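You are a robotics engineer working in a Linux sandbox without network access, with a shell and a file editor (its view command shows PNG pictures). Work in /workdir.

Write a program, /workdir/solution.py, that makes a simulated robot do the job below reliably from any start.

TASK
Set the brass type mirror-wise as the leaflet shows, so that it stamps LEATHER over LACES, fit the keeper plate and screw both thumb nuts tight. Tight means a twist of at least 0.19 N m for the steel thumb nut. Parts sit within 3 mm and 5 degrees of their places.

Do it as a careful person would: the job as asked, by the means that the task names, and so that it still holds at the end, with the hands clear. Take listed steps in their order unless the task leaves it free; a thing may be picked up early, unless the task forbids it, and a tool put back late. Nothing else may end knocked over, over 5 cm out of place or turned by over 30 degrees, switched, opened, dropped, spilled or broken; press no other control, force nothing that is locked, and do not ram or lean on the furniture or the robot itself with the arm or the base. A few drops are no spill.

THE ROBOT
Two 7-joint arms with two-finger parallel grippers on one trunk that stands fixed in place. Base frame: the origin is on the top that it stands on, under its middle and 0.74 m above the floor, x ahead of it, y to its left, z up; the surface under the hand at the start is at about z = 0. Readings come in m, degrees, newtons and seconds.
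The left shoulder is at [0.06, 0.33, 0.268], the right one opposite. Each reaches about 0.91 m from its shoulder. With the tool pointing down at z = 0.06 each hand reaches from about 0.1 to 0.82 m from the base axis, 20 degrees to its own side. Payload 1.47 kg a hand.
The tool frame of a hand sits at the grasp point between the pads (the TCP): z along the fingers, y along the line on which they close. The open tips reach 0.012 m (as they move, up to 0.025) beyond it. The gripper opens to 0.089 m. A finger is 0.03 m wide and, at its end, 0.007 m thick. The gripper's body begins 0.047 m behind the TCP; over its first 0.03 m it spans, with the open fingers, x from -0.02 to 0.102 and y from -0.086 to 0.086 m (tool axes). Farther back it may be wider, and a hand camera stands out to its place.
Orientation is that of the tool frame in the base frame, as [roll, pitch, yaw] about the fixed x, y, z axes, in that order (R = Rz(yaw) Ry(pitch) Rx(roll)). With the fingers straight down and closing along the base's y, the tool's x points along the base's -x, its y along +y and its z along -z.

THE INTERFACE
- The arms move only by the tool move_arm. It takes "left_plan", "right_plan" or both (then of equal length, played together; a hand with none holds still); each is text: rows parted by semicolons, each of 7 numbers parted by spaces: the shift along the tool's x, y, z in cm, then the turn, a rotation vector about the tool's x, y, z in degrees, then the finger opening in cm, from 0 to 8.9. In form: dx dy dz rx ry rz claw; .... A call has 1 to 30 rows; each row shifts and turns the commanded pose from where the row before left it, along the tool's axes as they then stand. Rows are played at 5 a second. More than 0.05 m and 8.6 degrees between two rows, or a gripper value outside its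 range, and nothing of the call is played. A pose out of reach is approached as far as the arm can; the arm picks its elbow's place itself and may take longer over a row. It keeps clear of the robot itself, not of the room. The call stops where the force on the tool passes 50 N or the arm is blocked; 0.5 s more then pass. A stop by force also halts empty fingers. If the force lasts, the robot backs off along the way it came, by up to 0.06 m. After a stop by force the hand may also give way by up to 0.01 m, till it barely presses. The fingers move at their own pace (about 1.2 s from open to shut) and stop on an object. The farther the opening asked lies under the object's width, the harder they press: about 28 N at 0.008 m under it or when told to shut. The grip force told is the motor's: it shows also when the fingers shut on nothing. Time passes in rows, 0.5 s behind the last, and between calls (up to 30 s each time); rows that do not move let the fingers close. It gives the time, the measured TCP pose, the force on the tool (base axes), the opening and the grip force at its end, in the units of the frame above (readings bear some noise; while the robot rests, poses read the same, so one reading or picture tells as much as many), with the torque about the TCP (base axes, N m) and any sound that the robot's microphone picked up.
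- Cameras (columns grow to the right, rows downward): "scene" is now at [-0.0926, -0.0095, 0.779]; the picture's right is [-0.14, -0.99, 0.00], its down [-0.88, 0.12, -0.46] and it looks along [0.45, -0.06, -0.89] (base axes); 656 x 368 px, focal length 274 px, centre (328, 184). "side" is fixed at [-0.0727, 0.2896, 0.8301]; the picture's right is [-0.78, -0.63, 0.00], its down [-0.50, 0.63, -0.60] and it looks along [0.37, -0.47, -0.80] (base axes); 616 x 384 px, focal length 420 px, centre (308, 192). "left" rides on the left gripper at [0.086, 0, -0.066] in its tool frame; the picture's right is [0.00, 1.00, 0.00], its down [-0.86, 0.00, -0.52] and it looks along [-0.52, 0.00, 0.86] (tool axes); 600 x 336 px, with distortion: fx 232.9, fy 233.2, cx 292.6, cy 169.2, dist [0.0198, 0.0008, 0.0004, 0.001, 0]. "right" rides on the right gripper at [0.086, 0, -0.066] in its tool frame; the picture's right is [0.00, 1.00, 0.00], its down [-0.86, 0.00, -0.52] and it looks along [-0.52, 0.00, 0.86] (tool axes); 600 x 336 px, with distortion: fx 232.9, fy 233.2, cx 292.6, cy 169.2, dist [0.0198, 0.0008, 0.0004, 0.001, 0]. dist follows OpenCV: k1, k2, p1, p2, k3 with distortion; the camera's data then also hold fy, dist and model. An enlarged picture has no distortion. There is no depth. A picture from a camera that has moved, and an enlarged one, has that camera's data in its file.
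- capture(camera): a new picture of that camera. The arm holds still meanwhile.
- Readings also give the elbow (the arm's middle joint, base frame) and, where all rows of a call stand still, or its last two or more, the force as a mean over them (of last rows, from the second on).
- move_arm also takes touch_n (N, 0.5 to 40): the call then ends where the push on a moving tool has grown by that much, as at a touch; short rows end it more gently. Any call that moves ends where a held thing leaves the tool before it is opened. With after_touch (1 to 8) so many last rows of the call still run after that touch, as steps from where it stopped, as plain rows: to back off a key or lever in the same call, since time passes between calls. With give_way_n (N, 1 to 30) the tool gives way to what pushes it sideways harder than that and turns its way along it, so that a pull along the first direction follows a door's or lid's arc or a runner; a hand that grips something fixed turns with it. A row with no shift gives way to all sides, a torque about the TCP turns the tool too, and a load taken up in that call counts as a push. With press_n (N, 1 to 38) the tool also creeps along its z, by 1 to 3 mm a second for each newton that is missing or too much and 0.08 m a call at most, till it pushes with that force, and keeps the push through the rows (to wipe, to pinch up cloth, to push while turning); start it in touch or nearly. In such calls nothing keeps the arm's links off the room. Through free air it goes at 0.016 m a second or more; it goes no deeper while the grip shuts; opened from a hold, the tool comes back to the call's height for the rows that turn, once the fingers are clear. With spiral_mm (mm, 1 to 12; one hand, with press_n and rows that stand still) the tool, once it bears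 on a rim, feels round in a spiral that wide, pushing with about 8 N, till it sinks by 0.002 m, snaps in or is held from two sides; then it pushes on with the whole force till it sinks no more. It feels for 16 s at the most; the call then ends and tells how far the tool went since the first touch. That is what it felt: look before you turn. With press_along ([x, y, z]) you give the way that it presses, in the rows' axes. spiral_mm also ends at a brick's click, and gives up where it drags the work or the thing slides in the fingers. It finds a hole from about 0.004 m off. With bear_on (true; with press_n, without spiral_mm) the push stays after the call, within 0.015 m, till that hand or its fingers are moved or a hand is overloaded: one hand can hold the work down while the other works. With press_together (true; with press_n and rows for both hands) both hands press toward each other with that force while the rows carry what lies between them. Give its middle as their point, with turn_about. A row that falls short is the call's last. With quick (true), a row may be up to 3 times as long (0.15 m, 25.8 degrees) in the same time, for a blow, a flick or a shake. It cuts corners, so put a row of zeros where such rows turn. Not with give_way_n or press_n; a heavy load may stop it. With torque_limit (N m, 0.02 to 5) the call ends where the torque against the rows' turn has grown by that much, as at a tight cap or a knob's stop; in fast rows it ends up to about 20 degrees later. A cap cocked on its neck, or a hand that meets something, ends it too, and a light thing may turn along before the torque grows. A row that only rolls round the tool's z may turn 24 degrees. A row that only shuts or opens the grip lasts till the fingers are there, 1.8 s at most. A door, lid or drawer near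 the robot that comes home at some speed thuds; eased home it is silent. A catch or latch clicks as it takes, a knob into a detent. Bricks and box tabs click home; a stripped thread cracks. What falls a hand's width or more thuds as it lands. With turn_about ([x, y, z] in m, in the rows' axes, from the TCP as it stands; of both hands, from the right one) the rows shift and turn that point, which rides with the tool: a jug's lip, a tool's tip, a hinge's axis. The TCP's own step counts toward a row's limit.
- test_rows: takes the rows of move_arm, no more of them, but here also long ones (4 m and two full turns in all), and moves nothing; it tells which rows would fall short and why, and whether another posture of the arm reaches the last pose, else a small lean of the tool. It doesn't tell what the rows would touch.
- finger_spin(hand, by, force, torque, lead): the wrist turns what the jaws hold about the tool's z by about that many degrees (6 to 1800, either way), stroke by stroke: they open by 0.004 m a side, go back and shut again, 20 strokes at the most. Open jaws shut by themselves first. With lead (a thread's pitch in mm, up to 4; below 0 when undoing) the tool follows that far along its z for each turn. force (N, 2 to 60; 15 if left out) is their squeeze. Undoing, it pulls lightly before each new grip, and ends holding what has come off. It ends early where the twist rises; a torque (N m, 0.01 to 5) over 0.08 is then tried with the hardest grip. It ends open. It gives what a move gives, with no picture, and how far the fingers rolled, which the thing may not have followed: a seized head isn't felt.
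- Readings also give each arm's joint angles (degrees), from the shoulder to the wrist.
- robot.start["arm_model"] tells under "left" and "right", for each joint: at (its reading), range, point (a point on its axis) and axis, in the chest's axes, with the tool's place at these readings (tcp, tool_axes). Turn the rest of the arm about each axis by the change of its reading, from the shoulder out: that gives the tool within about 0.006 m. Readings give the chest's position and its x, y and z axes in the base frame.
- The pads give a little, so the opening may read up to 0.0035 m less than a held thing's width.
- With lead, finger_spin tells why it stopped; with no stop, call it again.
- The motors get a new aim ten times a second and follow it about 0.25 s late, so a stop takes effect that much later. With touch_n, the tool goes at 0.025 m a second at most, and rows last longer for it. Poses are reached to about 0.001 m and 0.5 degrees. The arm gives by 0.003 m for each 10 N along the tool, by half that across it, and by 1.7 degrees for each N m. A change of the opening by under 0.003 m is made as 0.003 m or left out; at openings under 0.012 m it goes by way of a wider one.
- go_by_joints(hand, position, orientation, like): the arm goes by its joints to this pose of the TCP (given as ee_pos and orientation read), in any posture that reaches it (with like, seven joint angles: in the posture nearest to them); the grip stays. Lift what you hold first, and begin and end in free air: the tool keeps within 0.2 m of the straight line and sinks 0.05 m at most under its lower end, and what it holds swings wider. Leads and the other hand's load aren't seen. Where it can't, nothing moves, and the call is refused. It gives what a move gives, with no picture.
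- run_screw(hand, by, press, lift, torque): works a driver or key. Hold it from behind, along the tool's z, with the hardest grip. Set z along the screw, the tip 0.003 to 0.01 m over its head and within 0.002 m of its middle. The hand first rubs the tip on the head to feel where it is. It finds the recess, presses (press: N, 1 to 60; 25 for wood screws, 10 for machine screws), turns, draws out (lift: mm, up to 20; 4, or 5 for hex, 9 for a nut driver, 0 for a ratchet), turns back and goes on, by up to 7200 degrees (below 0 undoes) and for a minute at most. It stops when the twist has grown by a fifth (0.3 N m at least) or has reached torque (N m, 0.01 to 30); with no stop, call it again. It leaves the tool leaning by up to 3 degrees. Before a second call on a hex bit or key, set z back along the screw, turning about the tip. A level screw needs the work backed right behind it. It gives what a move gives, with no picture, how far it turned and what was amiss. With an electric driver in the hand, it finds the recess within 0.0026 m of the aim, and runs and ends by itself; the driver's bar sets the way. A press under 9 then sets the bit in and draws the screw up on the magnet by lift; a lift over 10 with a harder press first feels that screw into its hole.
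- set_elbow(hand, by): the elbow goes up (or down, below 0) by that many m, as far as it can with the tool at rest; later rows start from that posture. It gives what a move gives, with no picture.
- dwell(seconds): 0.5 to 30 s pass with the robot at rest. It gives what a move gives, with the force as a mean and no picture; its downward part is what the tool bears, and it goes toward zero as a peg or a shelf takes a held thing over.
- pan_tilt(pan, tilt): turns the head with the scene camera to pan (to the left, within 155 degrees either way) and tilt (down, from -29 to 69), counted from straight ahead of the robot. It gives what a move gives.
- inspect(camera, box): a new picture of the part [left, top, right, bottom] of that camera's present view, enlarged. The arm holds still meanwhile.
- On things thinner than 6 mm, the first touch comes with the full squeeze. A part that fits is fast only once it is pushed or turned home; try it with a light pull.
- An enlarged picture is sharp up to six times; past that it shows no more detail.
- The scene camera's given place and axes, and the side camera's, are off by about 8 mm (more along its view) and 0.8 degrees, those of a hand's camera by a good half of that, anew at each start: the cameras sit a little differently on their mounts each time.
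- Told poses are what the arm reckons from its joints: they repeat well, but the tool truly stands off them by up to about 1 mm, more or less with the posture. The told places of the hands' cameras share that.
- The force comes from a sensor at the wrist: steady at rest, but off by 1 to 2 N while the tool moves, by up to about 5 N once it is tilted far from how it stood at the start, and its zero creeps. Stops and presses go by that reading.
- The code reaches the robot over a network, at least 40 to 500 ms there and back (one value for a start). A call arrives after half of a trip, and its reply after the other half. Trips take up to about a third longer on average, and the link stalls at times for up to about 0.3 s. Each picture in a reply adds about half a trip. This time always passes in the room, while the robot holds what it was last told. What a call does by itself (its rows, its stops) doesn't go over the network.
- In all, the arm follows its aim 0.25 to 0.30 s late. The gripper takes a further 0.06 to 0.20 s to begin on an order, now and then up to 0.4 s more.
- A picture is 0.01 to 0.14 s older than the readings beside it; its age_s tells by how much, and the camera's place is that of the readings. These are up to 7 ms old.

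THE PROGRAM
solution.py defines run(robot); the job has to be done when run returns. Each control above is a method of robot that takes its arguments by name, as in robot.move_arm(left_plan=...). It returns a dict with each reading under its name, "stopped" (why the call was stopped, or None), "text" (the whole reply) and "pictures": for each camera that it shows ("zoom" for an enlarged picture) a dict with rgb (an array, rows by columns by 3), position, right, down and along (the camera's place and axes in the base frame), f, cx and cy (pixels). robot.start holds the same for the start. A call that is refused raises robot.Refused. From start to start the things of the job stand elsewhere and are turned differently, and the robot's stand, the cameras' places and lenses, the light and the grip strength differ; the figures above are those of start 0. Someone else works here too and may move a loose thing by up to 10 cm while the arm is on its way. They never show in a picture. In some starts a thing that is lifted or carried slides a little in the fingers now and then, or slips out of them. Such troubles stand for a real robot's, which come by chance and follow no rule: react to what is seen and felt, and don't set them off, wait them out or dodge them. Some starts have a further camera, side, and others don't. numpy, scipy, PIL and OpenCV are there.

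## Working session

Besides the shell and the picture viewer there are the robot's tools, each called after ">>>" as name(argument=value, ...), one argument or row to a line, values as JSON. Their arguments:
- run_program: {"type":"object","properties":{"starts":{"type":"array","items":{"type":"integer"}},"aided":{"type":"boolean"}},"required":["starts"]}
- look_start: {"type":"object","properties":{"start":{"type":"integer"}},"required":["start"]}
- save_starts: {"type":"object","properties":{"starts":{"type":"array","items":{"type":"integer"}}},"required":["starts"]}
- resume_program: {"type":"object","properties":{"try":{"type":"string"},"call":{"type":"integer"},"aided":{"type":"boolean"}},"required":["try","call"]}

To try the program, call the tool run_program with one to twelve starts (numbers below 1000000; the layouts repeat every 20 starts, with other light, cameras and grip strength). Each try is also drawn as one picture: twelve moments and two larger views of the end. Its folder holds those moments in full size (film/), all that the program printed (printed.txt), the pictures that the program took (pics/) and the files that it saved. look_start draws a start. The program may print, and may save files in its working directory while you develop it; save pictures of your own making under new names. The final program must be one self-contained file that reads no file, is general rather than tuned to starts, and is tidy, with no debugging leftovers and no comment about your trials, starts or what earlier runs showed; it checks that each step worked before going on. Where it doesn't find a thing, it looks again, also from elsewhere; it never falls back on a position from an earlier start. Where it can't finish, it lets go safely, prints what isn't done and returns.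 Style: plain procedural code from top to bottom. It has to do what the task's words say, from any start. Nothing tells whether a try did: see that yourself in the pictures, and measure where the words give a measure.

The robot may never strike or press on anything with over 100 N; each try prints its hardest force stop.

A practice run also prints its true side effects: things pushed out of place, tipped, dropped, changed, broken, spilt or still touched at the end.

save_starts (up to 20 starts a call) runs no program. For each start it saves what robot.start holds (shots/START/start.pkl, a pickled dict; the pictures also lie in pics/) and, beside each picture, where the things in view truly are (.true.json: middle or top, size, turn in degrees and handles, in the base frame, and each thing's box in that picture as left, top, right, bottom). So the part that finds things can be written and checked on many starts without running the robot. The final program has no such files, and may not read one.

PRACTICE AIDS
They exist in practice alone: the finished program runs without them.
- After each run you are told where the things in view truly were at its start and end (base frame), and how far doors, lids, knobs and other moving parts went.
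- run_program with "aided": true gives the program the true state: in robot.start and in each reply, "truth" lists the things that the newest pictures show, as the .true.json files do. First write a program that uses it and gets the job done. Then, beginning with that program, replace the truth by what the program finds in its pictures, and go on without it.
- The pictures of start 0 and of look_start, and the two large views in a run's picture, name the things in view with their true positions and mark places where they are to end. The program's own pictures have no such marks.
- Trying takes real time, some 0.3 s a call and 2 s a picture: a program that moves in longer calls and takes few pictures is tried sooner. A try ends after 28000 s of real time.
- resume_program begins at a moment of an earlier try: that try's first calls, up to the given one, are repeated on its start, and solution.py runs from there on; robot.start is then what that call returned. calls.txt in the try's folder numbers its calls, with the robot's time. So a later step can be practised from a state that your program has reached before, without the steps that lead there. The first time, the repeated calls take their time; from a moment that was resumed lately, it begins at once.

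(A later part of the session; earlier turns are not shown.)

```bash
cd /workdir && cat src/1_head.py src/2_geom.py src/3_shapes.py
```

```text
"""Sets brass type for LEATHER over LACES, fits the keeper plate and tightens both thumb nuts.

Poses are 4 x 4 matrices in the base frame; lengths are in metres and angles in degrees.
The holder's frame lies in the middle of its top face, with x toward its handle.
A block's frame lies in its middle, with y toward the letter's head and z out of its face.
"""
from types import SimpleNamespace as Record

import cv2
import numpy as np
from scipy.spatial.transform import Rotation

MM = 0.001
HANDS = ("left", "right")
SIDE = {"left": 1, "right": -1}

BOARD_TOP = 14 * MM
HOLDER_TOP = 30 * MM
SLOT_DEPTH = 8 * MM
STUD_Y = 88 * MM
STUD_HEIGHT = 13 * MM
ROWS = (("LEATHER", 17 * MM, 57.2 * MM), ("LACES", -17 * MM, 41.1 * MM))  # word, x, half length
BLOCK_HALF = np.array([8, 11.5, 12.2]) * MM
PLATE_HALF = np.array([30, 102, 2]) * MM
NUT_HALF = np.array([12.5, 12.5, 5]) * MM
LEAFLET_LEAN = 32

TRAVEL_Z = 0.115
CLOSE_LOOKS = ((0.056, 0.09, 0.105), (0.016, 0, 0.105), (0.056, -0.09, 0.105))
WIDE_LOOKS = ((0.01, 0.06, 0.17), (0.01, -0.06, 0.17))
OPEN = 0.0885


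# ---------------------------------------------------------------- geometry

def pose(position=(0, 0, 0), rotvec=(0, 0, 0)):
    result = np.eye(4)
    result[:3, :3] = cv2.Rodrigues(np.radians(np.array(rotvec, float)))[0]
    result[:3, 3] = position
    return result


def turn(x=0, y=0, z=0):
    return pose(rotvec=(x, y, z))


def rotvec_of(frame):
    return Rotation.from_matrix(frame[:3, :3]).as_rotvec(degrees=True)


def inverse(frame):
    return np.linalg.inv(frame)


def apply(frame, points):
    return np.asarray(points) @ frame[:3, :3].T + frame[:3, 3]


def moved_to(frame, position):
    result = frame.copy()
    result[:3, 3] = position
    return result


def raised(frame, height):
    return pose((0, 0, height)) @ frame


def unit(vector):
    return vector / np.maximum(np.linalg.norm(vector, axis=-1, keepdims=True), 1e-9)


def heading(vector):
    return np.degrees(np.arctan2(vector[1], vector[0]))


def wrap(angle):
    return (angle + 180) % 360 - 180


def slant(vector):
    """The angle between a unit vector and straight up."""
    return np.degrees(np.arccos(np.clip(vector[2], -1, 1)))


def apart(one, another):
    """The distance and the angle between two poses."""
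    step = inverse(one) @ another
    return np.linalg.norm(step[:3, 3]), np.linalg.norm(rotvec_of(step))


def level(frame):
    """The frame turned by the least angle that points its z straight up."""
    axis = unit(np.cross(frame[:3, 2], [0, 0, 1]))
    return moved_to(pose(rotvec=axis * slant(frame[:3, 2])) @ frame, frame[:3, 3])


def tool_down(position, yaw, tilt=0):
    """A tool pose with the fingers down; a positive tilt raises the camera."""
    return pose(position) @ turn(z=yaw) @ turn(y=180) @ turn(y=tilt)


def boxes(*spans):
    """Boxes, as frames and half sizes, from (x0, x1, y0, y1, z0, z1) in mm."""
    spans = np.array(spans, float).reshape(-1, 3, 2) * MM
    frames = np.tile(np.eye(4), (len(spans), 1, 1))
    frames[:, :3, 3] = spans.mean(axis=2)
    return frames, np.abs(spans[..., 1] - spans[..., 0]) / 2


def corners(solid):
    """For each box, its eight corners."""
    signs = np.array(list(np.ndindex(2, 2, 2))) * 2 - 1
    return np.array([apply(frame, signs * half) for frame, half in zip(*solid)])


def placed(frame, solid):
    return frame @ solid[0], solid[1]


def joined(solids):
    solids = [boxes(), *solids]
    return np.concatenate([s[0] for s in solids]), np.concatenate([s[1] for s in solids])


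def clearance(frames, solid, obstacles, enough=0.02):
    """For each pose of a solid, its least gap to the obstacles, by separating axes."""
    moving = np.asarray(frames)[:, None] @ solid[0]
    offset = moving[:, :, None, :3, 3] - obstacles[0][:, :3, 3]
    outside = np.abs(np.einsum("nmoi,oij->nmoj", offset, obstacles[0][:, :3, :3])) - obstacles[1]
    rough = np.linalg.norm(np.maximum(outside, 0), axis=-1) - np.linalg.norm(solid[1], axis=1)[:, None]
    n, m, o = np.nonzero(rough < enough)
    axes = moving[n, m, :3, :3]
    r = axes.transpose(0, 2, 1) @ obstacles[0][o, :3, :3]
    t = np.einsum("ki,kij->kj", -offset[n, m, o], axes)
    a, b, size = solid[1][m], obstacles[1][o], np.abs(r)
    gap = np.maximum((np.abs(t) - a - np.einsum("kij,kj->ki", size, b)).max(axis=1),
                     (np.abs(np.einsum("ki,kij->kj", t, r)) - b - np.einsum("ki,kij->kj", a, size)).max(axis=1))
    for i, j in np.ndindex(3, 3):
        i1, i2, j1, j2 = (i + 1) % 3, (i + 2) % 3, (j + 1) % 3, (j + 2) % 3
        along = (np.abs(t[:, i2] * r[:, i1, j] - t[:, i1] * r[:, i2, j])
                 - a[:, i1] * size[:, i2, j] - a[:, i2] * size[:, i1, j]
                 - b[:, j1] * size[:, i, j2] - b[:, j2] * size[:, i, j1])
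        length = np.hypot(r[:, i1, j], r[:, i2, j])
        gap = np.where(length > 0.05, np.maximum(gap, along / np.maximum(length, 0.05)), gap)
    least = np.full(len(moving), enough)
    np.minimum.at(least, n, gap)
    return least


def hidden(points, eye, solid, shrink=0.0):
    """Tells for each point whether a box stands between it and the eye."""
    frames, halves = solid[0], solid[1] - shrink
    start = np.einsum("oi,oij->oj", eye - frames[:, :3, 3], frames[:, :3, :3])
    way = np.einsum("ni,oij->noj", points - eye, frames[:, :3, :3]) + 1e-12
    one, other = (-halves - start) / way, (halves - start) / way
    enter, leave = np.minimum(one, other).max(axis=2), np.maximum(one, other).min(axis=2)
    return ((enter < leave) & (enter < 1) & (leave > 0)).any(axis=1)


# ---------------------------------------------------------------- shapes

def edges(corners, step, closed=True, sign=0):
    """Points along a line of corners given in mm, as rows of (point, direction, sign).

    The sign is 1 where the left of the line, seen from above, is the brighter side, else 0.
    """
    corners = np.array(corners, float)
    if closed:
        corners = np.vstack([corners, corners[:1]])
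    rows = []
    for start, end in zip(corners, corners[1:]):
        count = max(1, round(np.linalg.norm(end - start) / step))
        for part in (np.arange(count) + 0.5) / count:
            rows.append([*(start + (end - start) * part) * MM, *unit(end - start), sign])
    return np.array(rows)


def rectangle(x0, x1, y0, y1, z):
    return [(x0, y0, z), (x1, y0, z), (x1, y1, z), (x0, y1, z)]


def ring(radius, z, count):
    angles = np.linspace(0, 2 * np.pi, count, endpoint=False)
    zero = np.zeros(count)
    return np.column_stack([radius * MM * np.cos(angles), radius * MM * np.sin(angles), zero + z * MM,
                            -np.sin(angles), np.cos(angles), zero, zero])


def fingertip(opening):
    """How far the fingers reach past the TCP; their links swing them forward as they close."""
    return np.sqrt(0.055 ** 2 - (opening / 2 - 0.009) ** 2) - 0.0299


def finger_solid(opening):
    gap, tip = opening / 2 / MM, fingertip(opening) / MM
    spans = []
    for s in (-1, 1):
        spans += [(-15.5, 15.5, s * gap, s * (gap + 7), tip - 40, tip),
                  (-12, 12, s * gap, s * (gap + 13.5), tip - 40, tip - 6),
                  (-16, 16, s * gap, s * (gap + 34), tip - 72, tip - 40)]
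    return boxes(*spans)


def hand_solid(opening):
    wide = max(62, opening / 2 / MM + 42)
    return joined([finger_solid(opening),
                   boxes((-21, 21, -wide, wide, -77, -47), (-40, 40, -wide, wide, -160, -77),
                         (20, 104, -25, 25, -125, -47), (-52, 52, -52, 52, -300, -160))])


HOLDER_OUTLINE = edges(rectangle(-37.8, 37.8, -104.8, 104.8, 0), 2.5, sign=1)
HOLDER_SLOTS = np.vstack([edges(rectangle(5, 29, -57.2, 57.2, 0), 2.5),
                          edges(rectangle(-29, -5, -41.1, 41.1, 0), 2.5)])
HOLDER_HANDLE = np.vstack([edges([(58, y, -8), (110, y, -8)], 2.5, closed=False) for y in (-7, 7)])
BOARD_OUTLINE = edges(rectangle(-135, 145, -300, 300, -16), 8)
BOARD_SOLID = boxes((-135, 145, -300, 300, -30, -16))
HOLDER_SOLID = boxes((-38, 38, -105, 105, -16, -8), (-38, -29, -105, 105, -8, 0), (-5, 5, -105, 105, -8, 0),
                     (29, 38, -105, 105, -8, 0), (5, 29, 57, 105, -8, 0), (5, 29, -105, -57, -8, 0),
                     (-29, -5, 41, 105, -8, 0), (-29, -5, -105, -41, -8, 0), (38, 117, -8, 8, -16, 0),
                     (-3, 3, 85, 91, 0, 13), (-3, 3, -91, -85, 0, 13))
RESTS_SOLID = boxes((-134, -66, 55, 65, -16, -8), (-134, -66, -65, -55, -16, -8),
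                    (-97.5, -92.5, 157.5, 162.5, -16, -11), (-97.5, -92.5, -162.5, -157.5, -16, -11))
TABLE_SOLID = boxes((-500, 1000, -1000, 1000, -100, 0))
ROBOT_SOLID = boxes((-60, 65, -60, 60, 0, 800), (-10, 130, 260, 400, 0, 330), (-10, 130, -400, -260, 0, 330))

ROOM_SOLID = boxes((-500, 600, 680, 900, 0, 900), (-500, 600, -900, -680, 0, 900), (390, 600, -900, 900, 0, 900),
                   (270, 600, 300, 900, 0, 900), (270, 600, -900, -300, 0, 900))  # the hands keep out of these

LEAFLET_FOOT = edges([(x, y, z) for x, y, z in ((37.5, 210, 60), (0, 210, 0), (0, -210, 0), (37.5, -210, 60))],
                     5, closed=False, sign=1)
LEAFLET_SOLID = placed(turn(y=LEAFLET_LEAN), boxes((-1, 10, -213, 213, 0, 300)))

BLOCK_SOLID = boxes((-8, 8, -11.5, 11.5, -12.2, -4.4), (-8, 8, -9, 9, -4.4, 9.6), (-6.2, 6.2, -7, 7, 9.6, 12.2))
BLOCK_CORE = boxes((-8, 8, -11.5, 11.5, -11.4, -4.4), (-8, 8, -9, 9, -11.4, 9.6))
BLOCK_PANEL = rectangle(-7.45, 7.45, -7.95, 7.95, 10.6)
BLOCK_PROFILE = [(-11.5, -11.7), (11.5, -11.7), (11.5, -4.4), (9, -4.4), (9, 9.6), (-9, 9.6), (-9, -4.4),
                 (-11.5, -4.4)]
BLOCK_EDGES = np.vstack([edges([(x, y, z) for y, z in BLOCK_PROFILE], 1.5) for x in (-8, 8)]
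                        + [edges([(-8, y, z), (8, y, z)], 1.5, closed=False) for y, z in BLOCK_PROFILE])

BRASS_AREA = 600 * MM ** 2  # about what a block shows
LETTER_OUTLINES = {  # the raised, mirrored letters as x,y in tenths of a mm; a bar parts off an inner outline
    "L": "53,68 23,68 23,-45 -53,-45 -53,-68 53,-68",
    "E": "-49,68 -49,45 25,45 25,12 -43,12 -43,-11 25,-11 25,-45 -53,-45 -53,-68 53,-68 53,68",
    "A": "-16,68 -61,-68 -35,-68 -23,-33 23,-33 35,-68 61,-68 16,68 | 0,45 17,-11 -17,-11",
    "T": "61,68 -61,68 -61,45 -15,45 -15,-68 15,-68 15,45 61,45",
    "H": "61,68 31,68 31,14 -31,14 -31,68 -61,68 -61,-68 -31,-68 -31,-10 31,-10 31,-68 61,-68",
    "R": "-16,68 -28,65 -42,58 -49,51 -54,42 -56,32 -55,19 -52,10 -47,1 -38,-6 -27,-11 -62,-68 -30,-68 0,-16 32,-16 "
         "32,-68 61,-68 61,68 | -26,34 -20,42 -12,45 32,45 32,6 -6,6 -17,9 -23,14 -27,23",
    "C": "-14,68 -28,65 -42,57 -54,46 -60,31 -37,24 -27,38 -15,44 -2,46 10,44 18,40 27,29 32,15 32,-7 28,-25 18,-39 "
         "8,-44 -10,-45 -22,-41 -31,-34 -38,-20 -62,-30 -51,-49 -42,-57 -23,-66 -10,-68 15,-66 27,-62 38,-55 46,-48 "
         "53,-38 58,-25 61,-10 61,7 56,32 51,43 36,58 23,64 6,68",
    "S": "-19,67 -37,62 -50,52 -57,34 -29,31 -24,39 -16,45 -5,48 6,48 16,45 22,42 26,33 24,25 15,19 -34,7 -51,-3 "
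         "-59,-13 -61,-26 -60,-37 -55,-49 -47,-57 -38,-62 -26,-66 -13,-68 5,-68 20,-66 33,-63 45,-57 57,-44 62,-31 "
         "34,-27 28,-36 18,-44 -6,-47 -17,-45 -25,-42 -31,-36 -32,-28 -29,-22 -21,-16 26,-4 44,5 52,14 55,25 55,39 "
         "50,50 38,60 16,67",
}
LETTERS = {letter: [np.array([(*map(int, point.split(",")), 122) for point in part.split()]) / 10
                    for part in text.split("|")] for letter, text in LETTER_OUTLINES.items()}
LETTER_EDGES = {letter: np.vstack([edges(part, 0.7, sign=1) for part in parts]) for letter, parts in LETTERS.items()}

PLATE_SOLID = boxes((-30, 30, -102, 102, -2, 2))
PLATE_EDGES = np.vstack([edges(rectangle(-30, 30, -102, 102, 2), 2.5),
                         edges(rectangle(7.2, 26.8, -57.3, 57.3, 2), 2.5),
                         edges(rectangle(-26.8, -7.2, -41.3, 41.3, 2), 2.5),
                         ring(3.6, 2, 16) + [0, STUD_Y, 0, 0, 0, 0, 0],
                         ring(3.6, 2, 16) - [0, STUD_Y, 0, 0, 0, 0, 0]])

NUT_SOLID = joined([placed(turn(z=a), boxes((-12.3, 12.3, -3.3, 3.3, -5, 5))) for a in range(0, 180, 30)])
NUT_CORE = joined([placed(turn(z=a), boxes((-11.3, 11.3, -3, 3, -5, 5))) for a in range(0, 180, 30)])
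NUT_EDGES = np.vstack([ring(radius, z, count) for radius, count in ((11.7, 48), (3.6, 24)) for z in (5, -5)])

SOLIDS = {"block": BLOCK_SOLID, "nut": NUT_SOLID, "plate": PLATE_SOLID}
CORES = {"block": BLOCK_CORE, "nut": NUT_CORE, "plate": None}
COUNTS = {"block": 12, "nut": 2}
```

```bash
cd /workdir && cat src/4_motion.py src/8_stock.py
```

```text
# ---------------------------------------------------------------- moving

def tool_pose(reading, hand):
    result = pose(reading[hand + "_ee_pos"])
    result[:3, :3] = Rotation.from_euler("xyz", reading[hand + "_orientation"], degrees=True).as_matrix()
    return result


def other(hand):
    return HANDS[1 - HANDS.index(hand)]


def shoulder(hand):
    return np.array([0.06, 0.33 * SIDE[hand], 0.268])


def posture(hand, tool):
    """The arm's strain (1 at the edge of what is safe) and its last joint, with the elbow on top."""
    along = tool[:3, 2]
    flange = tool[:3, 3] - 0.247 * along - shoulder(hand)
    forearm = np.array([*unit(flange[:2]), -0.6])
    for _ in range(4):
        offset = unit(forearm - along * (forearm @ along))
        wrist = flange - 0.076 * offset
        out, span = np.hypot(*wrist[:2]), np.linalg.norm(wrist)
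        rise = np.arctan2(wrist[2], out) + np.arccos(np.clip((span ** 2 - 0.0347) / (0.5954 * span), -1, 1))
        dip = np.arctan2(wrist[2] - 0.2977 * np.sin(rise), out - 0.2977 * np.cos(rise)) - 0.2225
        forearm = np.array([*unit(wrist[:2]) * np.cos(dip), np.sin(dip)])
    bend = np.degrees(np.arccos(np.clip(forearm @ along, -1, 1)))
    inward = -SIDE[hand] * heading(wrist)
    elbow_out = -0.2977 * np.cos(rise) * np.sin(np.radians(np.clip(inward + 25, 0, 90)))
    strain = max(abs(span - 0.392) / 0.242, (100 - bend) / 88, (bend - 100) / 50, elbow_out / 0.14)
    return strain, SIDE[hand] * heading(offset @ tool[:3, :3])


def strain_at(hand, tool):
    strain, roll = posture(hand, tool)
    return max(strain, abs(roll) / 165)


def thing_solid(thing):
    return placed(thing.pose, SOLIDS[thing.kind])


def fixtures(job):
    return joined([TABLE_SOLID, placed(job.holder, joined([BOARD_SOLID, HOLDER_SOLID, RESTS_SOLID]))])


def surroundings(job, without=None):
    return joined([fixtures(job)] + [thing_solid(thing) for thing in job.things if thing is not without])


def obstacles(job, hand, without=None):
    """All that this hand must keep clear of."""
    return joined([surroundings(job, without), ROBOT_SOLID, placed(job.leaflet, LEAFLET_SOLID),
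                   placed(job.holder, ROOM_SOLID), placed(park_pose(job, other(hand)), hand_solid(OPEN))])


def park_pose(job, hand):
    return tool_down((0.36, job.holder[1, 3] + 0.52 * SIDE[hand], 0.2), 180)


def swing_and_yaw(tool):
    """Splits a tool's attitude into a lean, as a rotation vector, and a yaw."""
    upright = level(tool @ turn(y=180))
    return rotvec_of(tool @ turn(y=180) @ upright.T), heading(upright[:3, 0])


def between(start, end, laps=0, stride=0.045, pivot=None):
    """Poses a row apart from start to end: straight, or in an arc about a pivot."""
    (lean0, yaw0), (lean1, yaw1) = swing_and_yaw(start), swing_and_yaw(end)
    spin = wrap(yaw1 - yaw0) + 360 * laps
    a, b = start[:3, 3], end[:3, 3]
    length = np.linalg.norm(b - a) * (1 if pivot is None else 1.3)
    count = int(np.ceil(max(length / stride, np.hypot(spin, np.linalg.norm(lean1 - lean0)) / 7, 1)))
    poses = []
    for part in np.arange(1, count + 1) / count:
        point = a + (b - a) * part
        if pivot is not None:
            radius = (1 - part) * np.hypot(*(a - pivot)[:2]) + part * np.hypot(*(b - pivot)[:2])
            point[:2] = pivot[:2] + radius * unit((point - pivot)[:2])
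        poses.append(pose(point, lean0 + (lean1 - lean0) * part) @ tool_down((0, 0, 0), yaw0 + spin * part))
    return poses


def play(job, hand, poses, opening=None, **options):
    """Moves a hand through poses. Returns why it stopped early, or None."""
    arm = job.arms[hand]
    if opening is not None:
        arm.opening = float(np.clip(opening, 0, OPEN))
    for first in range(0, len(poses), 30):
        chain = [arm.aim] + poses[first:first + 30]
        steps = [inverse(a) @ b for a, b in zip(chain, chain[1:])]
        rows = [[*step[:3, 3] * 100, *rotvec_of(step), arm.opening * 100] for step in steps]
        plan = ";".join(" ".join(f"{value:.4f}" for value in row) for row in rows)
        job.reading = job.robot.move_arm(**{hand + "_plan": plan}, **options)
        stopped = job.reading["stopped"] or ("out of reach" if "out of reach" in job.reading["text"] else None)
        arm.aim = tool_pose(job.reading, hand) if stopped or "press_n" in options else chain[-1]
        if stopped:
            return stopped
    return None


def slide(job, hand, goal, stride=0.045, rest=0, opening=None, **options):
    """Moves a hand straight to a goal nearby, and rests there for some rows."""
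    return play(job, hand, between(job.arms[hand].aim, goal, stride=stride) + [goal] * rest, opening, **options)


def settle(job, hand, goal):
    """Brings a hand that is in free air, and near its goal, exactly there."""
    for _ in range(3):
        job.arms[hand].aim = tool_pose(job.reading, hand)
        distance, angle = apart(job.arms[hand].aim, goal)
        if distance < 0.3 * MM and angle < 0.3:
            break
        stopped = slide(job, hand, goal, stride=0.01, rest=1)
        if stopped:
            return stopped
    return None


def set_grip(job, hand, opening):
    play(job, hand, [job.arms[hand].aim] * 2, opening)
    return job.reading[hand + "_grip_width"]


def route(job, hand, goal, solid, avoid):
    """Rows that lift the hand, carry it across and lower it to a goal, or None if there is no safe way."""
    start = job.arms[hand].aim
    ends = [raised(end, max(0, TRAVEL_Z - end[2, 3])) for end in (start, goal)]
    up = between(start, ends[0]) if ends[0][2, 3] > start[2, 3] else []
    down = between(ends[1], goal) if ends[1][2, 3] > goal[2, 3] else []
    limit = max(1.03, posture(hand, start)[0] + 0.05, *(posture(hand, end)[0] + 0.02 for end in ends))
    roll = posture(hand, start)[1]
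    roll += 360 * round((job.reading[hand + "_joint angles"][6] - roll) / 360)
    via = tool_down((0.36, 0.1 * SIDE[hand], 0.14), 180 + heading((0.3, -0.23 * SIDE[hand])))
    ways = [between(*ends, laps, pivot=pivot) for pivot in (None, shoulder(hand)) for laps in (0, -1, 1)]
    ways += [between(ends[0], via, a) + between(via, ends[1], b) for a in (0, -1, 1) for b in (0, -1, 1)]
    for across in ways:
        strains, rolls = np.array([posture(hand, step) for step in up + across + down]).T
        rolls = np.unwrap([roll, *rolls], period=360)
        if (strains.max() <= limit and np.abs(rolls).max() <= max(176, abs(roll) + 3)
                and clearance(across, solid, avoid).min() > 0.006):
            return up + across + down
    return None


def travel(job, hand, goal, opening=None, rest=0):
    """Takes a hand and its load to a goal by a safe way, with the other hand parked. Returns why it stopped."""
    arm = job.arms[hand]
    if not job.arms[other(hand)].parked:
        park(job, other(hand))
    arm.parked, arm.aim = False, tool_pose(job.reading, hand)
    solid = hand_solid(OPEN)
    if arm.load is not None:
        solid = joined([hand_solid(arm.grip.width), placed(arm.grip.held, SOLIDS[arm.load.kind])])
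    poses = route(job, hand, goal, solid, obstacles(job, hand))
    if poses is None:
        return "no safe way"
    return play(job, hand, poses + [goal] * rest, opening)


def park(job, hand):
    for _ in range(3):
        job.arms[hand].aim = tool_pose(job.reading, hand)
        poses = route(job, hand, park_pose(job, hand), hand_solid(OPEN), obstacles(job, hand))
        if poses is not None and not play(job, hand, poses):
            job.arms[hand].parked = True
            return
    raise RuntimeError(f"the {hand} hand cannot get out of the way")


# ---------------------------------------------------------------- keeping track of the things

def hand_cost(job, hand, tool, strain):
    """How unwelcome it is to bring this hand to a pose."""
    arm = job.arms[hand]
    return (0.5 * (arm.parked and not job.arms[other(hand)].parked) + apart(arm.aim, tool)[1] / 360
            + 8 * max(0, strain - 0.75) ** 2 / 0.25)


def look_at(job, spot, standpoints, span, hands=HANDS):
    """Views of a spot from whichever hand suits; standpoints say where the spot is to lie in the tool's frame."""
    options = []
    for hand in hands:
        for yaw, tilt, spread in ((y, t, s) for y in range(0, 360, 30) for t in (0, 20, -20, 40) for s in (1, 0.5)):
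            goals = [tool_down(spot, yaw, tilt) @ pose(np.multiply(point, (-1, -spread, -1))) for point in standpoints]
            strain = max(strain_at(hand, goal) for goal in goals)
            if strain < 1:
                options.append((hand_cost(job, hand, goals[0], strain) + abs(tilt) / 25 + 1 / spread, hand, goals))
    tries = 0
    for _, hand, goals in sorted(options, key=lambda option: option[0]):
        if clearance(goals, hand_solid(OPEN), obstacles(job, hand)).min() > 0.015:
            if apart(job.arms[hand].aim, goals[-1])[0] < apart(job.arms[hand].aim, goals[0])[0]:
                goals.reverse()
            views = [hand_view(job, hand, spot, span) for goal in goals if not travel(job, hand, goal, OPEN, rest=2)]
            tries += 1
            if len(views) > len(goals) / 2 or tries > 3:
                return views
    return []


def lacking(job):
    return [kind for kind, count in COUNTS.items()
            for _ in range(count - sum(thing.kind == kind for thing in job.things))]


def examine(job, spot, reach=0.02):
    """Looks closely at a spot, and enters and returns the block or nut that lies there, if one is lacking."""
    views = look_at(job, spot, CLOSE_LOOKS, 0.12)
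    thing = views and (find_block(job, views, spot, reach) or find_nut(job, views, spot, reach))
    if not thing or thing.kind not in lacking(job):
        return None
    job.things.append(thing)
    return thing


def forget(job, thing):
    job.things = [known for known in job.things if known is not thing]


def look_again(job, thing):
    """Replaces what is known of a thing by what is seen at its place now."""
    forget(job, thing)
    return examine_plate(job, thing.pose[:3, 3]) if thing.kind == "plate" else examine(job, thing.pose[:3, 3])


def examine_plate(job, spot):
    views = look_at(job, spot, WIDE_LOOKS, 0.42)
    plate = find_plate(job, views, spot, 0.12) if views else None
    if plate is not None:
        job.things.append(plate)
    return plate


def overviews(job, by_hand):
    """Wide views of the whole bench, one after another: from the head, or from the hands."""
    if by_hand:
        for x, y in ((-0.1, -0.3), (0.1, -0.3), (0.12, 0), (-0.13, 0), (0.1, 0.3), (-0.1, 0.3)):
            yield from look_at(job, apply(job.holder, (x, y, -0.02)), WIDE_LOOKS[:1], 0.5)
    else:
        for hand in HANDS:
            if not job.arms[hand].parked:
                park(job, hand)
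        yield from [scene_view(job, apply(job.holder, (0.02, y, -0.02)), 0.72) for y in (-0.2, 0.2)]


def plate_of(job):
    """The keeper plate; it is searched for if its place is not known."""
    for thing in job.things:
        if thing.kind == "plate":
            return thing
    middle = apply(job.holder, (-0.05, 0, 0))
    for by_hand in (False, True):
        for view in overviews(job, by_hand):
            glimpse = find_plate(job, [view], middle, 0.25)
            plate = glimpse and examine_plate(job, glimpse.pose[:3, 3])
            if plate:
                return plate
    raise RuntimeError("the keeper plate is not to be found")


def take_stock(job):
    """Searches, ever more thoroughly, until all blocks and nuts are known."""
    plate_of(job)
    for by_hand, least in ((False, 0.33), (False, 0.33), (True, 0.33), (False, 0.14), (True, 0.2)):
        visited = []
        for view in overviews(job, by_hand) if lacking(job) else ():
            spots = [spot for weight, spot in find_spots(job, view) if weight > least]
            for spot in sorted(spots, key=lambda place: place[1]):
                known = [thing.pose[:3, 3] for thing in job.things] + visited
                if lacking(job) and all(np.hypot(*(spot - place)[:2]) > 0.016 for place in known):
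                    visited.append(spot)
                    examine(job, spot)
            if not lacking(job):
                return
```

```bash
cd /workdir && cat src/9_grips.py src/a_handle.py
```

```text
# ---------------------------------------------------------------- choosing a grip

def patch(*spans):
    """Points that fill a box given as (x0, x1, y0, y1, z0, z1) in mm."""
    axes = [np.linspace(low, high, int((high - low) / 1.5) + 1) for low, high in np.reshape(spans, (3, 2))]
    return np.stack(np.meshgrid(*axes), axis=-1).reshape(-1, 3) * MM


def hold(axis, width, face, least, cost=0.0, shun=None):
    """A way to hold a thing: the pads close along an axis, cover a least share of a face, and shun a part."""
    return Record(axis=np.array(axis, float), width=width * MM, face=face, least=least, cost=cost, shun=shun)


HOLDS = {"block": [hold((0, 1, 0), 18, patch(-8, 8, 0, 0, -4.4, 9), 0.3, shun=patch(-8, 8, 0, 0, -12.2, -4.4)),
                   hold((1, 0, 0), 16, patch(0, 0, -9, 9, -11.4, 9), 0.22),
                   hold((0, 1, 0), 23, patch(-8, 8, 0, 0, -11.4, -4.4), 0.7, 2),
                   hold((0, 0, 1), 24.4, patch(-5, 5, -6, 6, 0, 0), 0.6, 4)],
         "nut": [hold(turn(z=yaw)[:3, 1], 25, patch(0, 0, 0, 0, -4.2, 4.2), 0.6) for yaw in range(0, 180, 15)]
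         + [hold((0, 0, 1), 10, patch(-8, 8, -8, 8, 0, 0), 0.4)],
         "plate": [hold((1, 0, 0), 60, patch(0, 0, -12, 12, -1.6, 1.6), 0.6)]}
PAD_SHIFTS = np.array([pose((x * MM, 0, z * MM)) for x in (0, -5, 5, -9.5, 9.5, -13, 13, -17, 17)
                       for z in (-5, -3, -1, 1, 3, 4.5, 7)])
TILTS = np.arange(-30, 66, 5)


def under_pads(helds, points, width, margin):
    """For each way of holding, the share of the points that lie between the pads, grown by a margin."""
    local = points @ helds[:, :3, :3].transpose(0, 2, 1) + helds[:, None, :3, 3]
    return ((np.abs(local[..., 0]) < 15 * MM + margin) & (local[..., 2] < fingertip(width) + margin)).mean(axis=1)


def square_frames(thing, way):
    """Tool frames that close along a hold's axis or nearly so, each with the thing's pose once the pads square it."""
    for axis in (sign * thing.pose[:3, :3] @ way.axis for sign in (1, -1)):
        rise = 90 - slant(axis)
        level_tool = tool_down(thing.pose[:3, 3], heading(axis) - 90)
        for roll in (0, -10, 10):
            if abs(roll - rise) < (11.5 if thing.kind == "block" else 5):
                square = level_tool @ turn(x=-roll)
                yield square, square @ turn(x=rise) @ inverse(level_tool) @ thing.pose, (abs(roll) + abs(roll - rise)) / 5


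def grip_options(job, thing, suits):
    for way in HOLDS[thing.kind]:
        for square, squared, askew in square_frames(thing, way):
            for tilt in TILTS:
                middle = square @ turn(y=tilt) @ pose((0, 0, -fingertip(way.width)))
                tools = middle @ PAD_SHIFTS
                helds = inverse(tools) @ squared
                share = under_pads(helds, way.face, way.width, -0.5 * MM)
                good = (share >= way.least) & (clearance(tools, finger_solid(way.width), TABLE_SOLID) > 1.2 * MM)
                if way.shun is not None:
                    good &= under_pads(helds, way.shun, way.width, 2 * MM) == 0
                costs = way.cost + askew + abs(tilt) / 60 + 4 * (1 - share) ** 2 + 20 * np.abs(PAD_SHIFTS[:, 0, 3])
                for hand in HANDS if good.any() else ():
                    strain = max(strain_at(hand, raised(middle, height)) for height in (0, 0.08))
                    if strain < 1:
                        later = suits(hand, helds[good], way.width) + hand_cost(job, hand, middle, strain)
                        yield from (Record(cost=cost, hand=hand, tool=tool, held=held, width=way.width) for
                                    cost, tool, held in zip(costs[good] + later, tools[good], helds[good]) if cost < np.inf)


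def plan_grip(job, thing, suits):
    """The best grip on a thing, or None. suits(hand, helds, width) gives what each way of holding costs later on."""
    avoid = {hand: obstacles(job, hand, thing) for hand in HANDS}
    best = None
    for grip in sorted(grip_options(job, thing, suits), key=lambda option: option.cost):
        if best is not None and grip.cost >= best.cost:
            break
        for spare, extra in ((9 * MM, 0), (5.5 * MM, 1.5)):
            solid = joined([hand_solid(grip.width + spare), finger_solid(grip.width)])
            gap = clearance([grip.tool, raised(grip.tool, 0.012)], solid, avoid[grip.hand], 4 * MM).min()
            cost = grip.cost + extra + (4 - gap / MM) ** 2 / 8
            if gap > MM and (best is None or cost < best.cost):
                best = Record(**{**vars(grip), "cost": cost, "opening": grip.width + spare})
    return best


def laying_costs(kind, helds, width):
    """For each way of holding and each tilt of the tool, how good it is to set the thing down so."""
    attitudes = np.array([tool_down((0, 0, 0), 0, tilt) for tilt in TILTS])
    rows = (attitudes @ helds[:, None])[..., 2, :]
    lowest = (rows[..., :3] @ corners(SOLIDS[kind]).reshape(-1, 3).T).min(axis=-1) + rows[..., 3]
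    room = (attitudes[:, 2, :3] @ corners(hand_solid(width + 8 * MM)).reshape(-1, 3).T).min(axis=-1) - lowest
    lean = np.degrees(np.arccos(np.clip(rows[..., 2], -1, 1)))
    if kind == "block":
        costs = np.select([lean < 23, np.abs(lean - 93) < 18, lean > 168],
                          [(lean / 13) ** 2, 30 + ((lean - 93) / 10) ** 2, 60], np.inf)
    else:
        lean = np.minimum(lean, 180 - lean)
        costs = np.where(lean < (40 if kind == "nut" else 8), (lean / 15) ** 2, np.inf)
    cramped = np.maximum(0, 4 - room / MM) ** 2 / 4
    return np.where(room > (1.5 * MM if kind != "plate" else -0.01), costs + cramped + (TILTS / 50) ** 2, np.inf)


def suits_laying(kind):
    return lambda _, helds, width: laying_costs(kind, helds, width).min(axis=1)


def suits_slot(job, block, place):
    """Rates grips by whether the hand can set the block in its place, past the blocks that are set already."""
    avoid = surroundings(job, block)

    def costs(hand, helds, width):
        tools = place.pose @ inverse(helds)
        lean = slant(-tools[0, :3, 2])
        if abs(width - 18 * MM) > 1.5 * MM or lean > 21 or strain_at(hand, tools[0]) > 1:
            return np.inf
        gaps = clearance(tools, joined([finger_solid(width - 3 * MM), finger_solid(width + 3 * MM)]), avoid)
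        return np.where(gaps > 0.7 * MM, lean / 8 + 0.5 * (gaps < 1.4 * MM), np.inf)
    return costs


def suits_studs(job):
    """Rates grips on the plate: square, in its middle, and within reach at the holder."""
    def costs(hand, helds, _):
        tool = job.holder @ inverse(helds[0])
        if slant(-tool[:3, 2]) > 1 or strain_at(hand, tool) > 1:
            return np.inf
        return 100 * np.abs(helds[:, 0, 3]) + 300 * np.abs(fingertip(0.06) - helds[:, 2, 3] - 4.5 * MM)
    return costs


def suits_spinning(stud):
    """Rates grips on a nut: the tool must turn about the nut's own axis."""
    def costs(hand, helds, width):
        depth = fingertip(width) - helds[:, 2, 3]
        square = (np.abs(helds[:, 2, 2]) > 0.998) & (np.abs(helds[:, 0, 3]) < MM) & (depth < 3.5 * MM)
        return np.where(square, np.linalg.norm(stud - shoulder(hand)), np.inf)
    return costs


def free_spots(job, hand):
    """Places on the board where a thing can be set down and handled, the best first."""
    spots = apply(job.holder, [(x * MM, side * y * MM, BOARD_TOP - HOLDER_TOP) for x in range(-100, 111, 15)
                               for y in range(150, 271, 15) for side in (-1, 1)])
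    taken = [thing.pose[:2, 3] for thing in job.things] + list(placed(job.holder, RESTS_SOLID)[0][:, :2, 3])
    room = np.linalg.norm(spots[:, None, :2] - np.array(taken), axis=2).min(axis=1)
    near_base = np.min([np.linalg.norm((spots - shoulder(h))[:, :2], axis=1) for h in HANDS], axis=0)
    way = np.linalg.norm(spots[:, :2] - job.arms[hand].aim[:2, 3], axis=1)
    costs = 100 * np.maximum(0, 0.06 - room) + 20 * np.maximum(0, 0.3 - near_base) + 2 * way
    return spots[np.argsort(costs)][np.sort(costs) < np.inf]


# ---------------------------------------------------------------- picking up and putting down

def lift(job, hand, height=0.04):
    return slide(job, hand, raised(job.arms[hand].aim, height), stride=0.012)


def release(job, hand, spare=8 * MM):
    """Opens the fingers a little and draws them straight up."""
    arm = job.arms[hand]
    set_grip(job, hand, arm.grip.width + spare)
    arm.load = None
    lift(job, hand)


def holding(job, hand):
    return -5 * MM < job.reading[hand + "_grip_width"] - job.arms[hand].grip.width < 2 * MM


def pick(job, thing, grip):
    """Takes hold of a thing and lifts it. Where that fails, the hand is left empty and the thing is looked for."""
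    hand, arm = grip.hand, job.arms[grip.hand]
    hover = raised(grip.tool, 0.04)
    if travel(job, hand, hover, grip.opening, rest=2):
        lift(job, hand)
        return False
    view = hand_view(job, hand, thing.pose[:3, 3], 0.3 if thing.kind == "plate" else 0.09)
    frame, support = fit_pose([view], model_of(thing.kind, thing.letter), CORES[thing.kind], thing.pose,
                              (2, 2, 0.1, 0.2, 0.2, 0.01 if thing.kind == "nut" else 2), (3, 2, 1.2, 0.8),
                              surroundings(job, thing))
    if support > 0.55 and apart(frame, thing.pose)[0] < 3 * MM:
        tool = frame @ inverse(thing.pose) @ grip.tool
        if not (settle(job, hand, raised(tool, 0.032)) or slide(job, hand, tool, stride=4 * MM, touch_n=6)):
            arm.grip = grip
            set_grip(job, hand, grip.width - 8 * MM)
            if holding(job, hand):
                forget(job, thing)
                arm.load = thing
                lift(job, hand)
                return still_held(job, hand)
            set_grip(job, hand, grip.opening)
        lift(job, hand)
    look_again(job, thing)
    return False


def still_held(job, hand):
    """Tells whether the load is still between the fingers; if not, it counts as lost."""
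    if not holding(job, hand):
        job.arms[hand].load = None
    return job.arms[hand].load is not None


def look_in_hand(job, hand):
    """Measures how the load sits between the fingers. Returns the view, and whether the load was made out."""
    arm = job.arms[hand]
    thing, held = arm.load, arm.grip.held
    model, core = model_of(thing.kind, thing.letter), CORES[thing.kind]
    view = hand_view(job, hand, apply(arm.aim, held[:3, 3]), 0.3 if thing.kind == "plate" else 0.075)

    def fit(guess, spread, reaches):
        def place(numbers, _=None):
            return view.tool @ moved_to(pose(rotvec=numbers[3:]) @ guess, guess[:3, 3] + numbers[:3] * MM)

        numbers, support = fit_edges([view], model, core, place, np.array(spread), np.array(reaches) * MM)
        return support, inverse(view.tool) @ place(numbers)

    support, seen = fit(held, (1.5, 0.7, 0.15, 0.3, 1, 0.7), (2, 1.2, 0.8, 0.5))
    if support < 0.7:
        guesses = [moved_to(turn(y=swing) @ held, held[:3, 3] + np.array([x, 0, z]) * MM)
                   for swing in (0, -10, 10, -22, 22) for x in (0, -3, 3, -6, 6) for z in (0, 3, 6)]
        rough = sorted((fit(guess, (3, 0.7, 3, 0.3, 8, 0.7), (2.5, 1.5)) for guess in guesses), key=lambda f: -f[0])
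        slid = max((fit(guess, (2, 0.7, 2, 0.3, 4, 0.7), (1.2, 0.8, 0.5)) for _, guess in rough[:4]), key=lambda f: f[0])
        support, seen = slid if slid[0] > support + 0.1 else (support, seen)
    if support > 0.45:
        arm.grip.held = seen
    return support > 0.45


def laying_pose(job, hand, spot, yaw):
    """The tool's pose that sets the load down on a spot, as nearly upright as the grip allows."""
    grip, kind = job.arms[hand].grip, job.arms[hand].load.kind
    costs = laying_costs(kind, grip.held[None], grip.width)[0]
    attitude = tool_down((0, 0, 0), yaw, TILTS[costs.argmin()] if np.isfinite(costs.min()) else 0)
    load = placed(attitude @ grip.held, SOLIDS[kind])
    lowest = corners(joined([load, placed(attitude, finger_solid(grip.width))]))[..., 2].min()
    return moved_to(attitude, spot - [*(attitude @ grip.held)[:2, 3], lowest])


def put_down(job, hand):
    """Sets the load down on a free part of the board and looks how it lies."""
    arm = job.arms[hand]
    thing, avoid, tried = arm.load, obstacles(job, hand), []
    for spot in free_spots(job, hand):
        if any(np.linalg.norm(spot - place) < 0.04 for place in tried) or len(tried) > 5:
            continue
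        solid = joined([hand_solid(arm.grip.width + 8 * MM), placed(arm.grip.held, SOLIDS[thing.kind])])
        options = []
        for yaw in range(0, 360, 15):
            tool = laying_pose(job, hand, spot, yaw)
            strain = max(strain_at(hand, raised(tool, height)) for height in (0, 0.08))
            if strain < 1 and clearance([raised(tool, 4 * MM)], solid, avoid)[0] > 3.5 * MM:
                options.append((hand_cost(job, hand, tool, strain), yaw))
        if not options:
            continue
        tried.append(spot)
        yaw = min(options)[1]
        stopped = travel(job, hand, raised(laying_pose(job, hand, spot, yaw), 0.03), rest=1)
        if still_held(job, hand) and not stopped:
            look_in_hand(job, hand)
            tool = laying_pose(job, hand, spot, yaw)
            slide(job, hand, raised(tool, 0.025))
            way = between(arm.aim, raised(tool, 4 * MM), stride=3 * MM)
            play(job, hand, way + between(way[-1], raised(tool, -4 * MM), stride=0.8 * MM), touch_n=4)
            if arm.aim[2, 3] < tool[2, 3] + 9 * MM:
                release(job, hand)
                return examine(job, spot)
            lift(job, hand)
        if not still_held(job, hand):
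            return None
    raise RuntimeError(f"there is no room to put the {thing.kind} down")


def rearrange(job, thing):
    """Moves a thing to a free spot, righting it as far as it can; if it is hemmed in, moves a neighbour."""
    neighbours = sorted((known for known in job.things if not known.done and known.kind != "plate"),
                        key=lambda known: apart(known.pose, thing.pose)[0])
    for mover in [thing] + [known for known in neighbours[:4] if 0 < apart(known.pose, thing.pose)[0] < 0.07]:
        grip = plan_grip(job, mover, suits_laying(mover.kind))
        if grip is not None:
            if pick(job, mover, grip):
                put_down(job, grip.hand)
            return
    raise RuntimeError(f"no hand can get hold of a {thing.kind}")
```

```bash
cd /workdir && cat src/b_type.py src/c_plate.py src/e_run.py dev/hook_log.py
```

```text
# ---------------------------------------------------------------- setting the type

def type_places(job):
    """The places of the letters in the order of setting. As the type is mirrored, a word runs from right to left."""
    places = []
    for word, x, half_length in ROWS:
        for k, letter in enumerate(word):
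            local = pose((x, -half_length + (2 * k + 1) * BLOCK_HALF[0], BLOCK_HALF[2] - SLOT_DEPTH), (0, 0, -90))
            places.append(Record(letter=letter, local=local, pose=job.holder @ local, last=k == len(word) - 1,
                                 name=f"letter {k + 1} of {word}"))
    return places


def sight_holder(job, hand, target, span, lengthwise=1.0):
    """The holder's pose as this hand's camera shows it from where it is now."""
    arm = job.arms[hand]
    view = hand_view(job, hand, target, span)
    screens = [thing_solid(thing) for thing in job.things]
    if arm.load is not None:
        screens.append(placed(view.tool @ arm.grip.held, SOLIDS[arm.load.kind]))
    frame, support = fit_pose([view], HOLDER_OUTLINE, None, arm.holder, (1, lengthwise, 0.01, 0.01, 0.01, 0.3),
                              (2, 1.2, 0.8), joined(screens))
    return frame if support > 0.5 else None


def insert(job, hand, place):
    """Lowers the held block into its place and slides it up to its neighbour. Tells whether it went home."""
    arm = job.arms[hand]

    def tool_at(holder, gap, height):
        return holder @ pose((0, gap, height)) @ place.local @ inverse(arm.grip.held)

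    hover = 0.03
    for sidestep in (0, 0, 0.6 * MM, -0.6 * MM):
        stopped = travel(job, hand, tool_at(arm.holder, 3 * MM, hover), rest=2)
        if not still_held(job, hand) or stopped or not look_in_hand(job, hand):
            return False
        holder = sight_holder(job, hand, place.pose[:3, 3], 0.17, 0.05)
        if holder is None or not np.isfinite(suits_slot(job, None, place)(hand, arm.grip.held[None], arm.grip.width)):
            return False
        holder = holder @ pose((sidestep, 0, 0))
        gap = 0.9 * MM if place.last else 3 * MM
        stopped = (settle(job, hand, tool_at(holder, 3 * MM, hover - 2 * MM))
                   or slide(job, hand, tool_at(holder, 3 * MM, SLOT_DEPTH + 2 * MM), stride=3 * MM, touch_n=5)
                   or settle(job, hand, tool_at(holder, gap, SLOT_DEPTH + 2 * MM)))
        if not stopped:
            slide(job, hand, tool_at(holder, gap, -2.5 * MM), stride=MM, touch_n=8)
            floor = tool_pose(job.reading, hand)[2, 3] - tool_at(holder, gap, 0)[2, 3]
            if floor < 2.5 * MM and still_held(job, hand):
                slide(job, hand, tool_at(holder, gap, floor + 0.5 * MM))
                if not place.last:
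                    slide(job, hand, tool_at(holder, -1.2 * MM, floor + 0.5 * MM), stride=0.6 * MM, touch_n=4)
                return True
        lift(job, hand, 0.02)
        if not still_held(job, hand):
            return False
    return False


def sits_in(job, block, place):
    """Tells whether a block has the right letter and stands in its place."""
    distance, angle = apart(block.pose, place.pose)
    return block.letter == place.letter and distance < 2.2 * MM and angle < 4


def check_block(job, hand, block, place):
    """Looks at a block that has just been set, and enters it as done if it stands as it should."""
    view = hand_view(job, hand, place.pose[:3, 3], 0.09)
    frame, support = fit_pose([view], LETTER_EDGES[place.letter], None, place.pose, (1.5, 1.5, 0.3, 1, 1, 2),
                              (2, 1.2, 0.8, 0.5))
    block.letter, block.pose, _ = read_letter([view], frame)
    if support > 0.7 and sits_in(job, block, place):
        job.things.append(block)
    else:
        block = examine(job, place.pose[:3, 3], 0.012)
    if block is not None and sits_in(job, block, place):
        block.done, block.pose = True, place.pose
    return block is not None and block.done


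def next_block(job, letter):
    """The loose block that has this letter or, if none shows it, one whose face is hidden."""
    for _ in range(3):
        take_stock(job)
        loose = [thing for thing in job.things if thing.kind == "block" and not thing.done]
        fitting = [block for block in loose if block.letter in (letter, None)]
        if fitting:
            return min(fitting, key=lambda block: (block.letter is None, round(slant(block.pose[:3, 2]) / 60),
                                                   apart(block.pose, job.holder)[0]))
        for block in loose:
            forget(job, block)
    raise RuntimeError(f"no block with the letter {letter} is to be found")


def set_letter(job, place):
    for _ in range(20):
        block = next_block(job, place.letter)
        grip = None
        if block.letter and slant(block.pose[:3, 2]) < 8:
            grip = plan_grip(job, block, suits_slot(job, block, place))
        if grip is None:
            rearrange(job, block)
        elif pick(job, block, grip):
            if insert(job, grip.hand, place):
                release(job, grip.hand, 4 * MM)
                if check_block(job, grip.hand, block, place):
                    return
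            elif still_held(job, grip.hand):
                put_down(job, grip.hand)
    raise RuntimeError(f"{place.name} does not go into its place")


# ---------------------------------------------------------------- the keeper plate

PLATE_SEAT = pose((0, 0, PLATE_HALF[2]))


def lower_plate(job, hand):
    """Lowers the held plate over the type and the studs. Tells whether it got down to the holder."""
    arm = job.arms[hand]

    def tool_at(holder, x=0, y=0, z=0):
        return holder @ pose((x, y, z)) @ PLATE_SEAT @ inverse(arm.grip.held)

    for nudge in ((0, 0), (0, 0), (0, 0.8), (0, -0.8), (0.7, 0), (-0.7, 0)):
        camera_side = np.sign(arm.grip.held[0, 1])
        stopped = travel(job, hand, tool_at(arm.holder, -0.05, 0.035 * camera_side, 0.035), rest=2)
        if not still_held(job, hand) or stopped or not look_in_hand(job, hand):
            return False
        holder = sight_holder(job, hand, job.holder[:3, 3], 0.35)
        reach = fingertip(arm.grip.width) - arm.grip.held[2, 3] - PLATE_HALF[2]
        if holder is None or slant(arm.grip.held[:3, 2] * -1) > 8:
            return False
        holder = holder @ pose((*np.multiply(nudge, MM), 0))
        if not (slide(job, hand, tool_at(holder, z=0.03), stride=0.015, rest=1)
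                or settle(job, hand, tool_at(holder, z=0.02))):
            slide(job, hand, tool_at(holder, z=max(reach, 0) - 2 * MM), stride=MM, touch_n=7)
            if arm.aim[2, 3] - tool_at(holder)[2, 3] < max(reach, 0) + 2.5 * MM and still_held(job, hand):
                return True
        lift(job, hand, 0.02)
        if not still_held(job, hand):
            return False
    return False


def put_plate_back(job, hand):
    """Lays the held plate down where it was taken from."""
    arm = job.arms[hand]
    plate = arm.load
    tool = plate.pose @ inverse(arm.grip.held)
    if not travel(job, hand, raised(tool, 0.025)):
        slide(job, hand, raised(tool, -3 * MM), stride=1.5 * MM, touch_n=5)
    release(job, hand)


def plate_seated(job, plate):
    seat = job.holder @ PLATE_SEAT
    distance, angle = apart(plate.pose, seat)
    return distance < 2 * MM and angle < 1.5


def fit_plate(job):
    for _ in range(8):
        plate = plate_of(job)
        if plate_seated(job, plate):
            plate.done, plate.pose = True, job.holder @ PLATE_SEAT
            return
        grip = plan_grip(job, plate, suits_studs(job))
        if grip is None:
            clear_round(job, plate)
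        elif pick(job, plate, grip):
            if lower_plate(job, grip.hand):
                release(job, grip.hand)
                examine_plate(job, job.holder[:3, 3])
            elif still_held(job, grip.hand):
                put_plate_back(job, grip.hand)
    raise RuntimeError("the keeper plate does not go on")


# ---------------------------------------------------------------- the job

def run(robot):
    job = new_job(robot)
    set_up(job)
    for place in type_places(job):
        set_letter(job, place)
    fit_plate(job)
    for hand in HANDS:
        if not job.arms[hand].parked:
            park(job, hand)
import pickle, time, sys, traceback
np.set_printoptions(precision=1,suppress=True,linewidth=200)
LOG=[]; TXT=open('log.txt','w'); G={'depth':0,'calls':0}
def say(*a):
    j=G.get('job'); TXT.write('%6.1f c%-4d'%(j.reading['t'] if j else 0,G['calls'])+'  '*G['depth']+' '.join(str(x) for x in a)+'\n'); TXT.flush()
def P(f): return '%s %s'%(f[:3,3]*1000,rotvec_of(f))
def TH(t): return 'None' if t is None else '%s %s %s tilt%.0f yaw%.1f s%.2f'%(t.kind,t.letter,t.pose[:3,3]*1000,slant(t.pose[:3,2]),heading(t.pose[:3,0]),getattr(t,'score',0))
_mv=make_view
def make_view(picture,correction):
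    v=_mv(picture,correction); v.png=cv2.imencode('.jpg',picture['rgb'],[1,95])[1]; v.call=G['calls']; G.setdefault('views',[]).append(v); return v
def wrapf(name,before=None,after=None):
    f=globals()[name]
    def g(*a,**k):
        if before: say(name,before(*a,**k)); G['depth']+=1
        try: r=f(*a,**k)
        finally:
            if before: G['depth']-=1
        if after:
            s=after(r,*a,**k)
            if s is not None: say('=',name,s)
        return r
    globals()[name]=g
def keepviews(tag,views,extra):
    LOG.append((tag,G['calls'],[{k:x for k,x in vars(v).items() if k!='rgb'} for v in views],extra))
def snap(j): return pickle.loads(pickle.dumps(Record(**{k:x for k,x in vars(j).items() if k not in('robot','reading')})))
_play=play
def play(job,hand,poses,opening=None,**o):
    r=_play(job,hand,poses,opening,**o); R=job.reading
    G['elbow']=min(G.get('elbow',0),R['right_elbow'][1]-(job.holder[1,3] if job.holder is not None else 0))
    if r or o: say('  move',hand,o,'err',(np.array(R[hand+'_ee_pos'])-poses[-1][:3,3])*1000,'F',np.array(R[hand+'_contact_force']),'w%.1f'%(R[hand+'_grip_width']*1000),(r or '')[:90].replace('the force on the tool changed by as much as was asked; the commanded','TOUCH'))
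    for line in R['text'].split('\n'):
        if 'sound' in line or 'heard' in line or 'thud' in line: say('  SOUND',line[:150])
    return r
wrapf('travel',after=lambda r,*a,**k: r if r=='no safe way' else None)
wrapf('set_letter',lambda j,p:p.name)
wrapf('rearrange',lambda j,t:TH(t))
wrapf('put_down',lambda j,h:h)
wrapf('overviews',lambda j,b:b)
wrapf('examine',after=lambda r,j,s,*a:'%s -> %s'%(s[:2]*1000,TH(r)))
wrapf('examine_plate',after=lambda r,j,s,*a:TH(r))
wrapf('look_at',after=lambda r,j,s,*a:keepviews('look',r,(s,snap(j))))
wrapf('pick',lambda j,t,g:'%s | %s w%.0f open%.0f tilt%.0f cost%.1f held %s'%(TH(t),g.hand,g.width*1000,g.opening*1000,slant(-g.tool[:3,2]),g.cost,g.held[:3,3]*1000),lambda r,j,t,g:'%s w%.1f'%(r,j.reading[g.hand+'_grip_width']*1000))
_lih=look_in_hand
def look_in_hand(job,hand):
    a=job.arms[hand]; h0=a.grip.held; s=snap(job); r=_lih(job,hand); keepviews('inhand',G['views'][-1:],(hand,s,a.grip.held))
    say('in hand',r,'shift',(a.grip.held[:3,3]-h0[:3,3])*1000,'rot',rotvec_of(a.grip.held@inverse(h0)),'sup %.2f'%G['sup']); return r
_fe=fit_edges
def fit_edges(*a,**k):
    r=_fe(*a,**k); G['sup']=r[1]; return r
_hv=hand_view
def hand_view(job,hand,target,span):
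    v=_hv(job,hand,target,span)
    who=sys._getframe(1).f_code.co_name
    if who in('pick','check_block','sight_holder'): keepviews(who,[v],(hand,target,snap(job)))
    return v
wrapf('sight_holder',after=lambda r,j,h,*a:'None' if r is None else P(inverse(j.arms[h].holder)@r)+' sup %.2f'%G['sup'])
wrapf('insert',lambda j,h,p:h,lambda r,*a:r)
wrapf('lower_plate',lambda j,h:h,lambda r,*a:r)
_si=sits_in
def sits_in(job,block,place):
    r=_si(job,block,place)
    if sys._getframe(1).f_lineno!=G.get('skip'): say('sits',r,block.letter,P(inverse(place.pose)@block.pose))
    return r
_nj=new_job
class Counter:
    def __init__(s,r): s.r=r; s.start=r.start; s.Refused=r.Refused
    def __getattr__(s,n):
        f=getattr(s.r,n)
        def g(**k):
            G['calls']+=1; return f(**k)
        return g
def new_job(robot):
    G['job']=_nj(robot); return G['job']
_run=run
def run(robot):
    t0=time.process_time()
    try: _run(Counter(robot))
    except Exception:
        say(traceback.format_exc()); print(traceback.format_exc()[-500:])
    finally:
        say('end cpu %.0f elbow %.2f'%(time.process_time()-t0,G.get('elbow',0)))
        pickle.dump((LOG,snap(G['job'])),open('log.pkl','wb'))
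```

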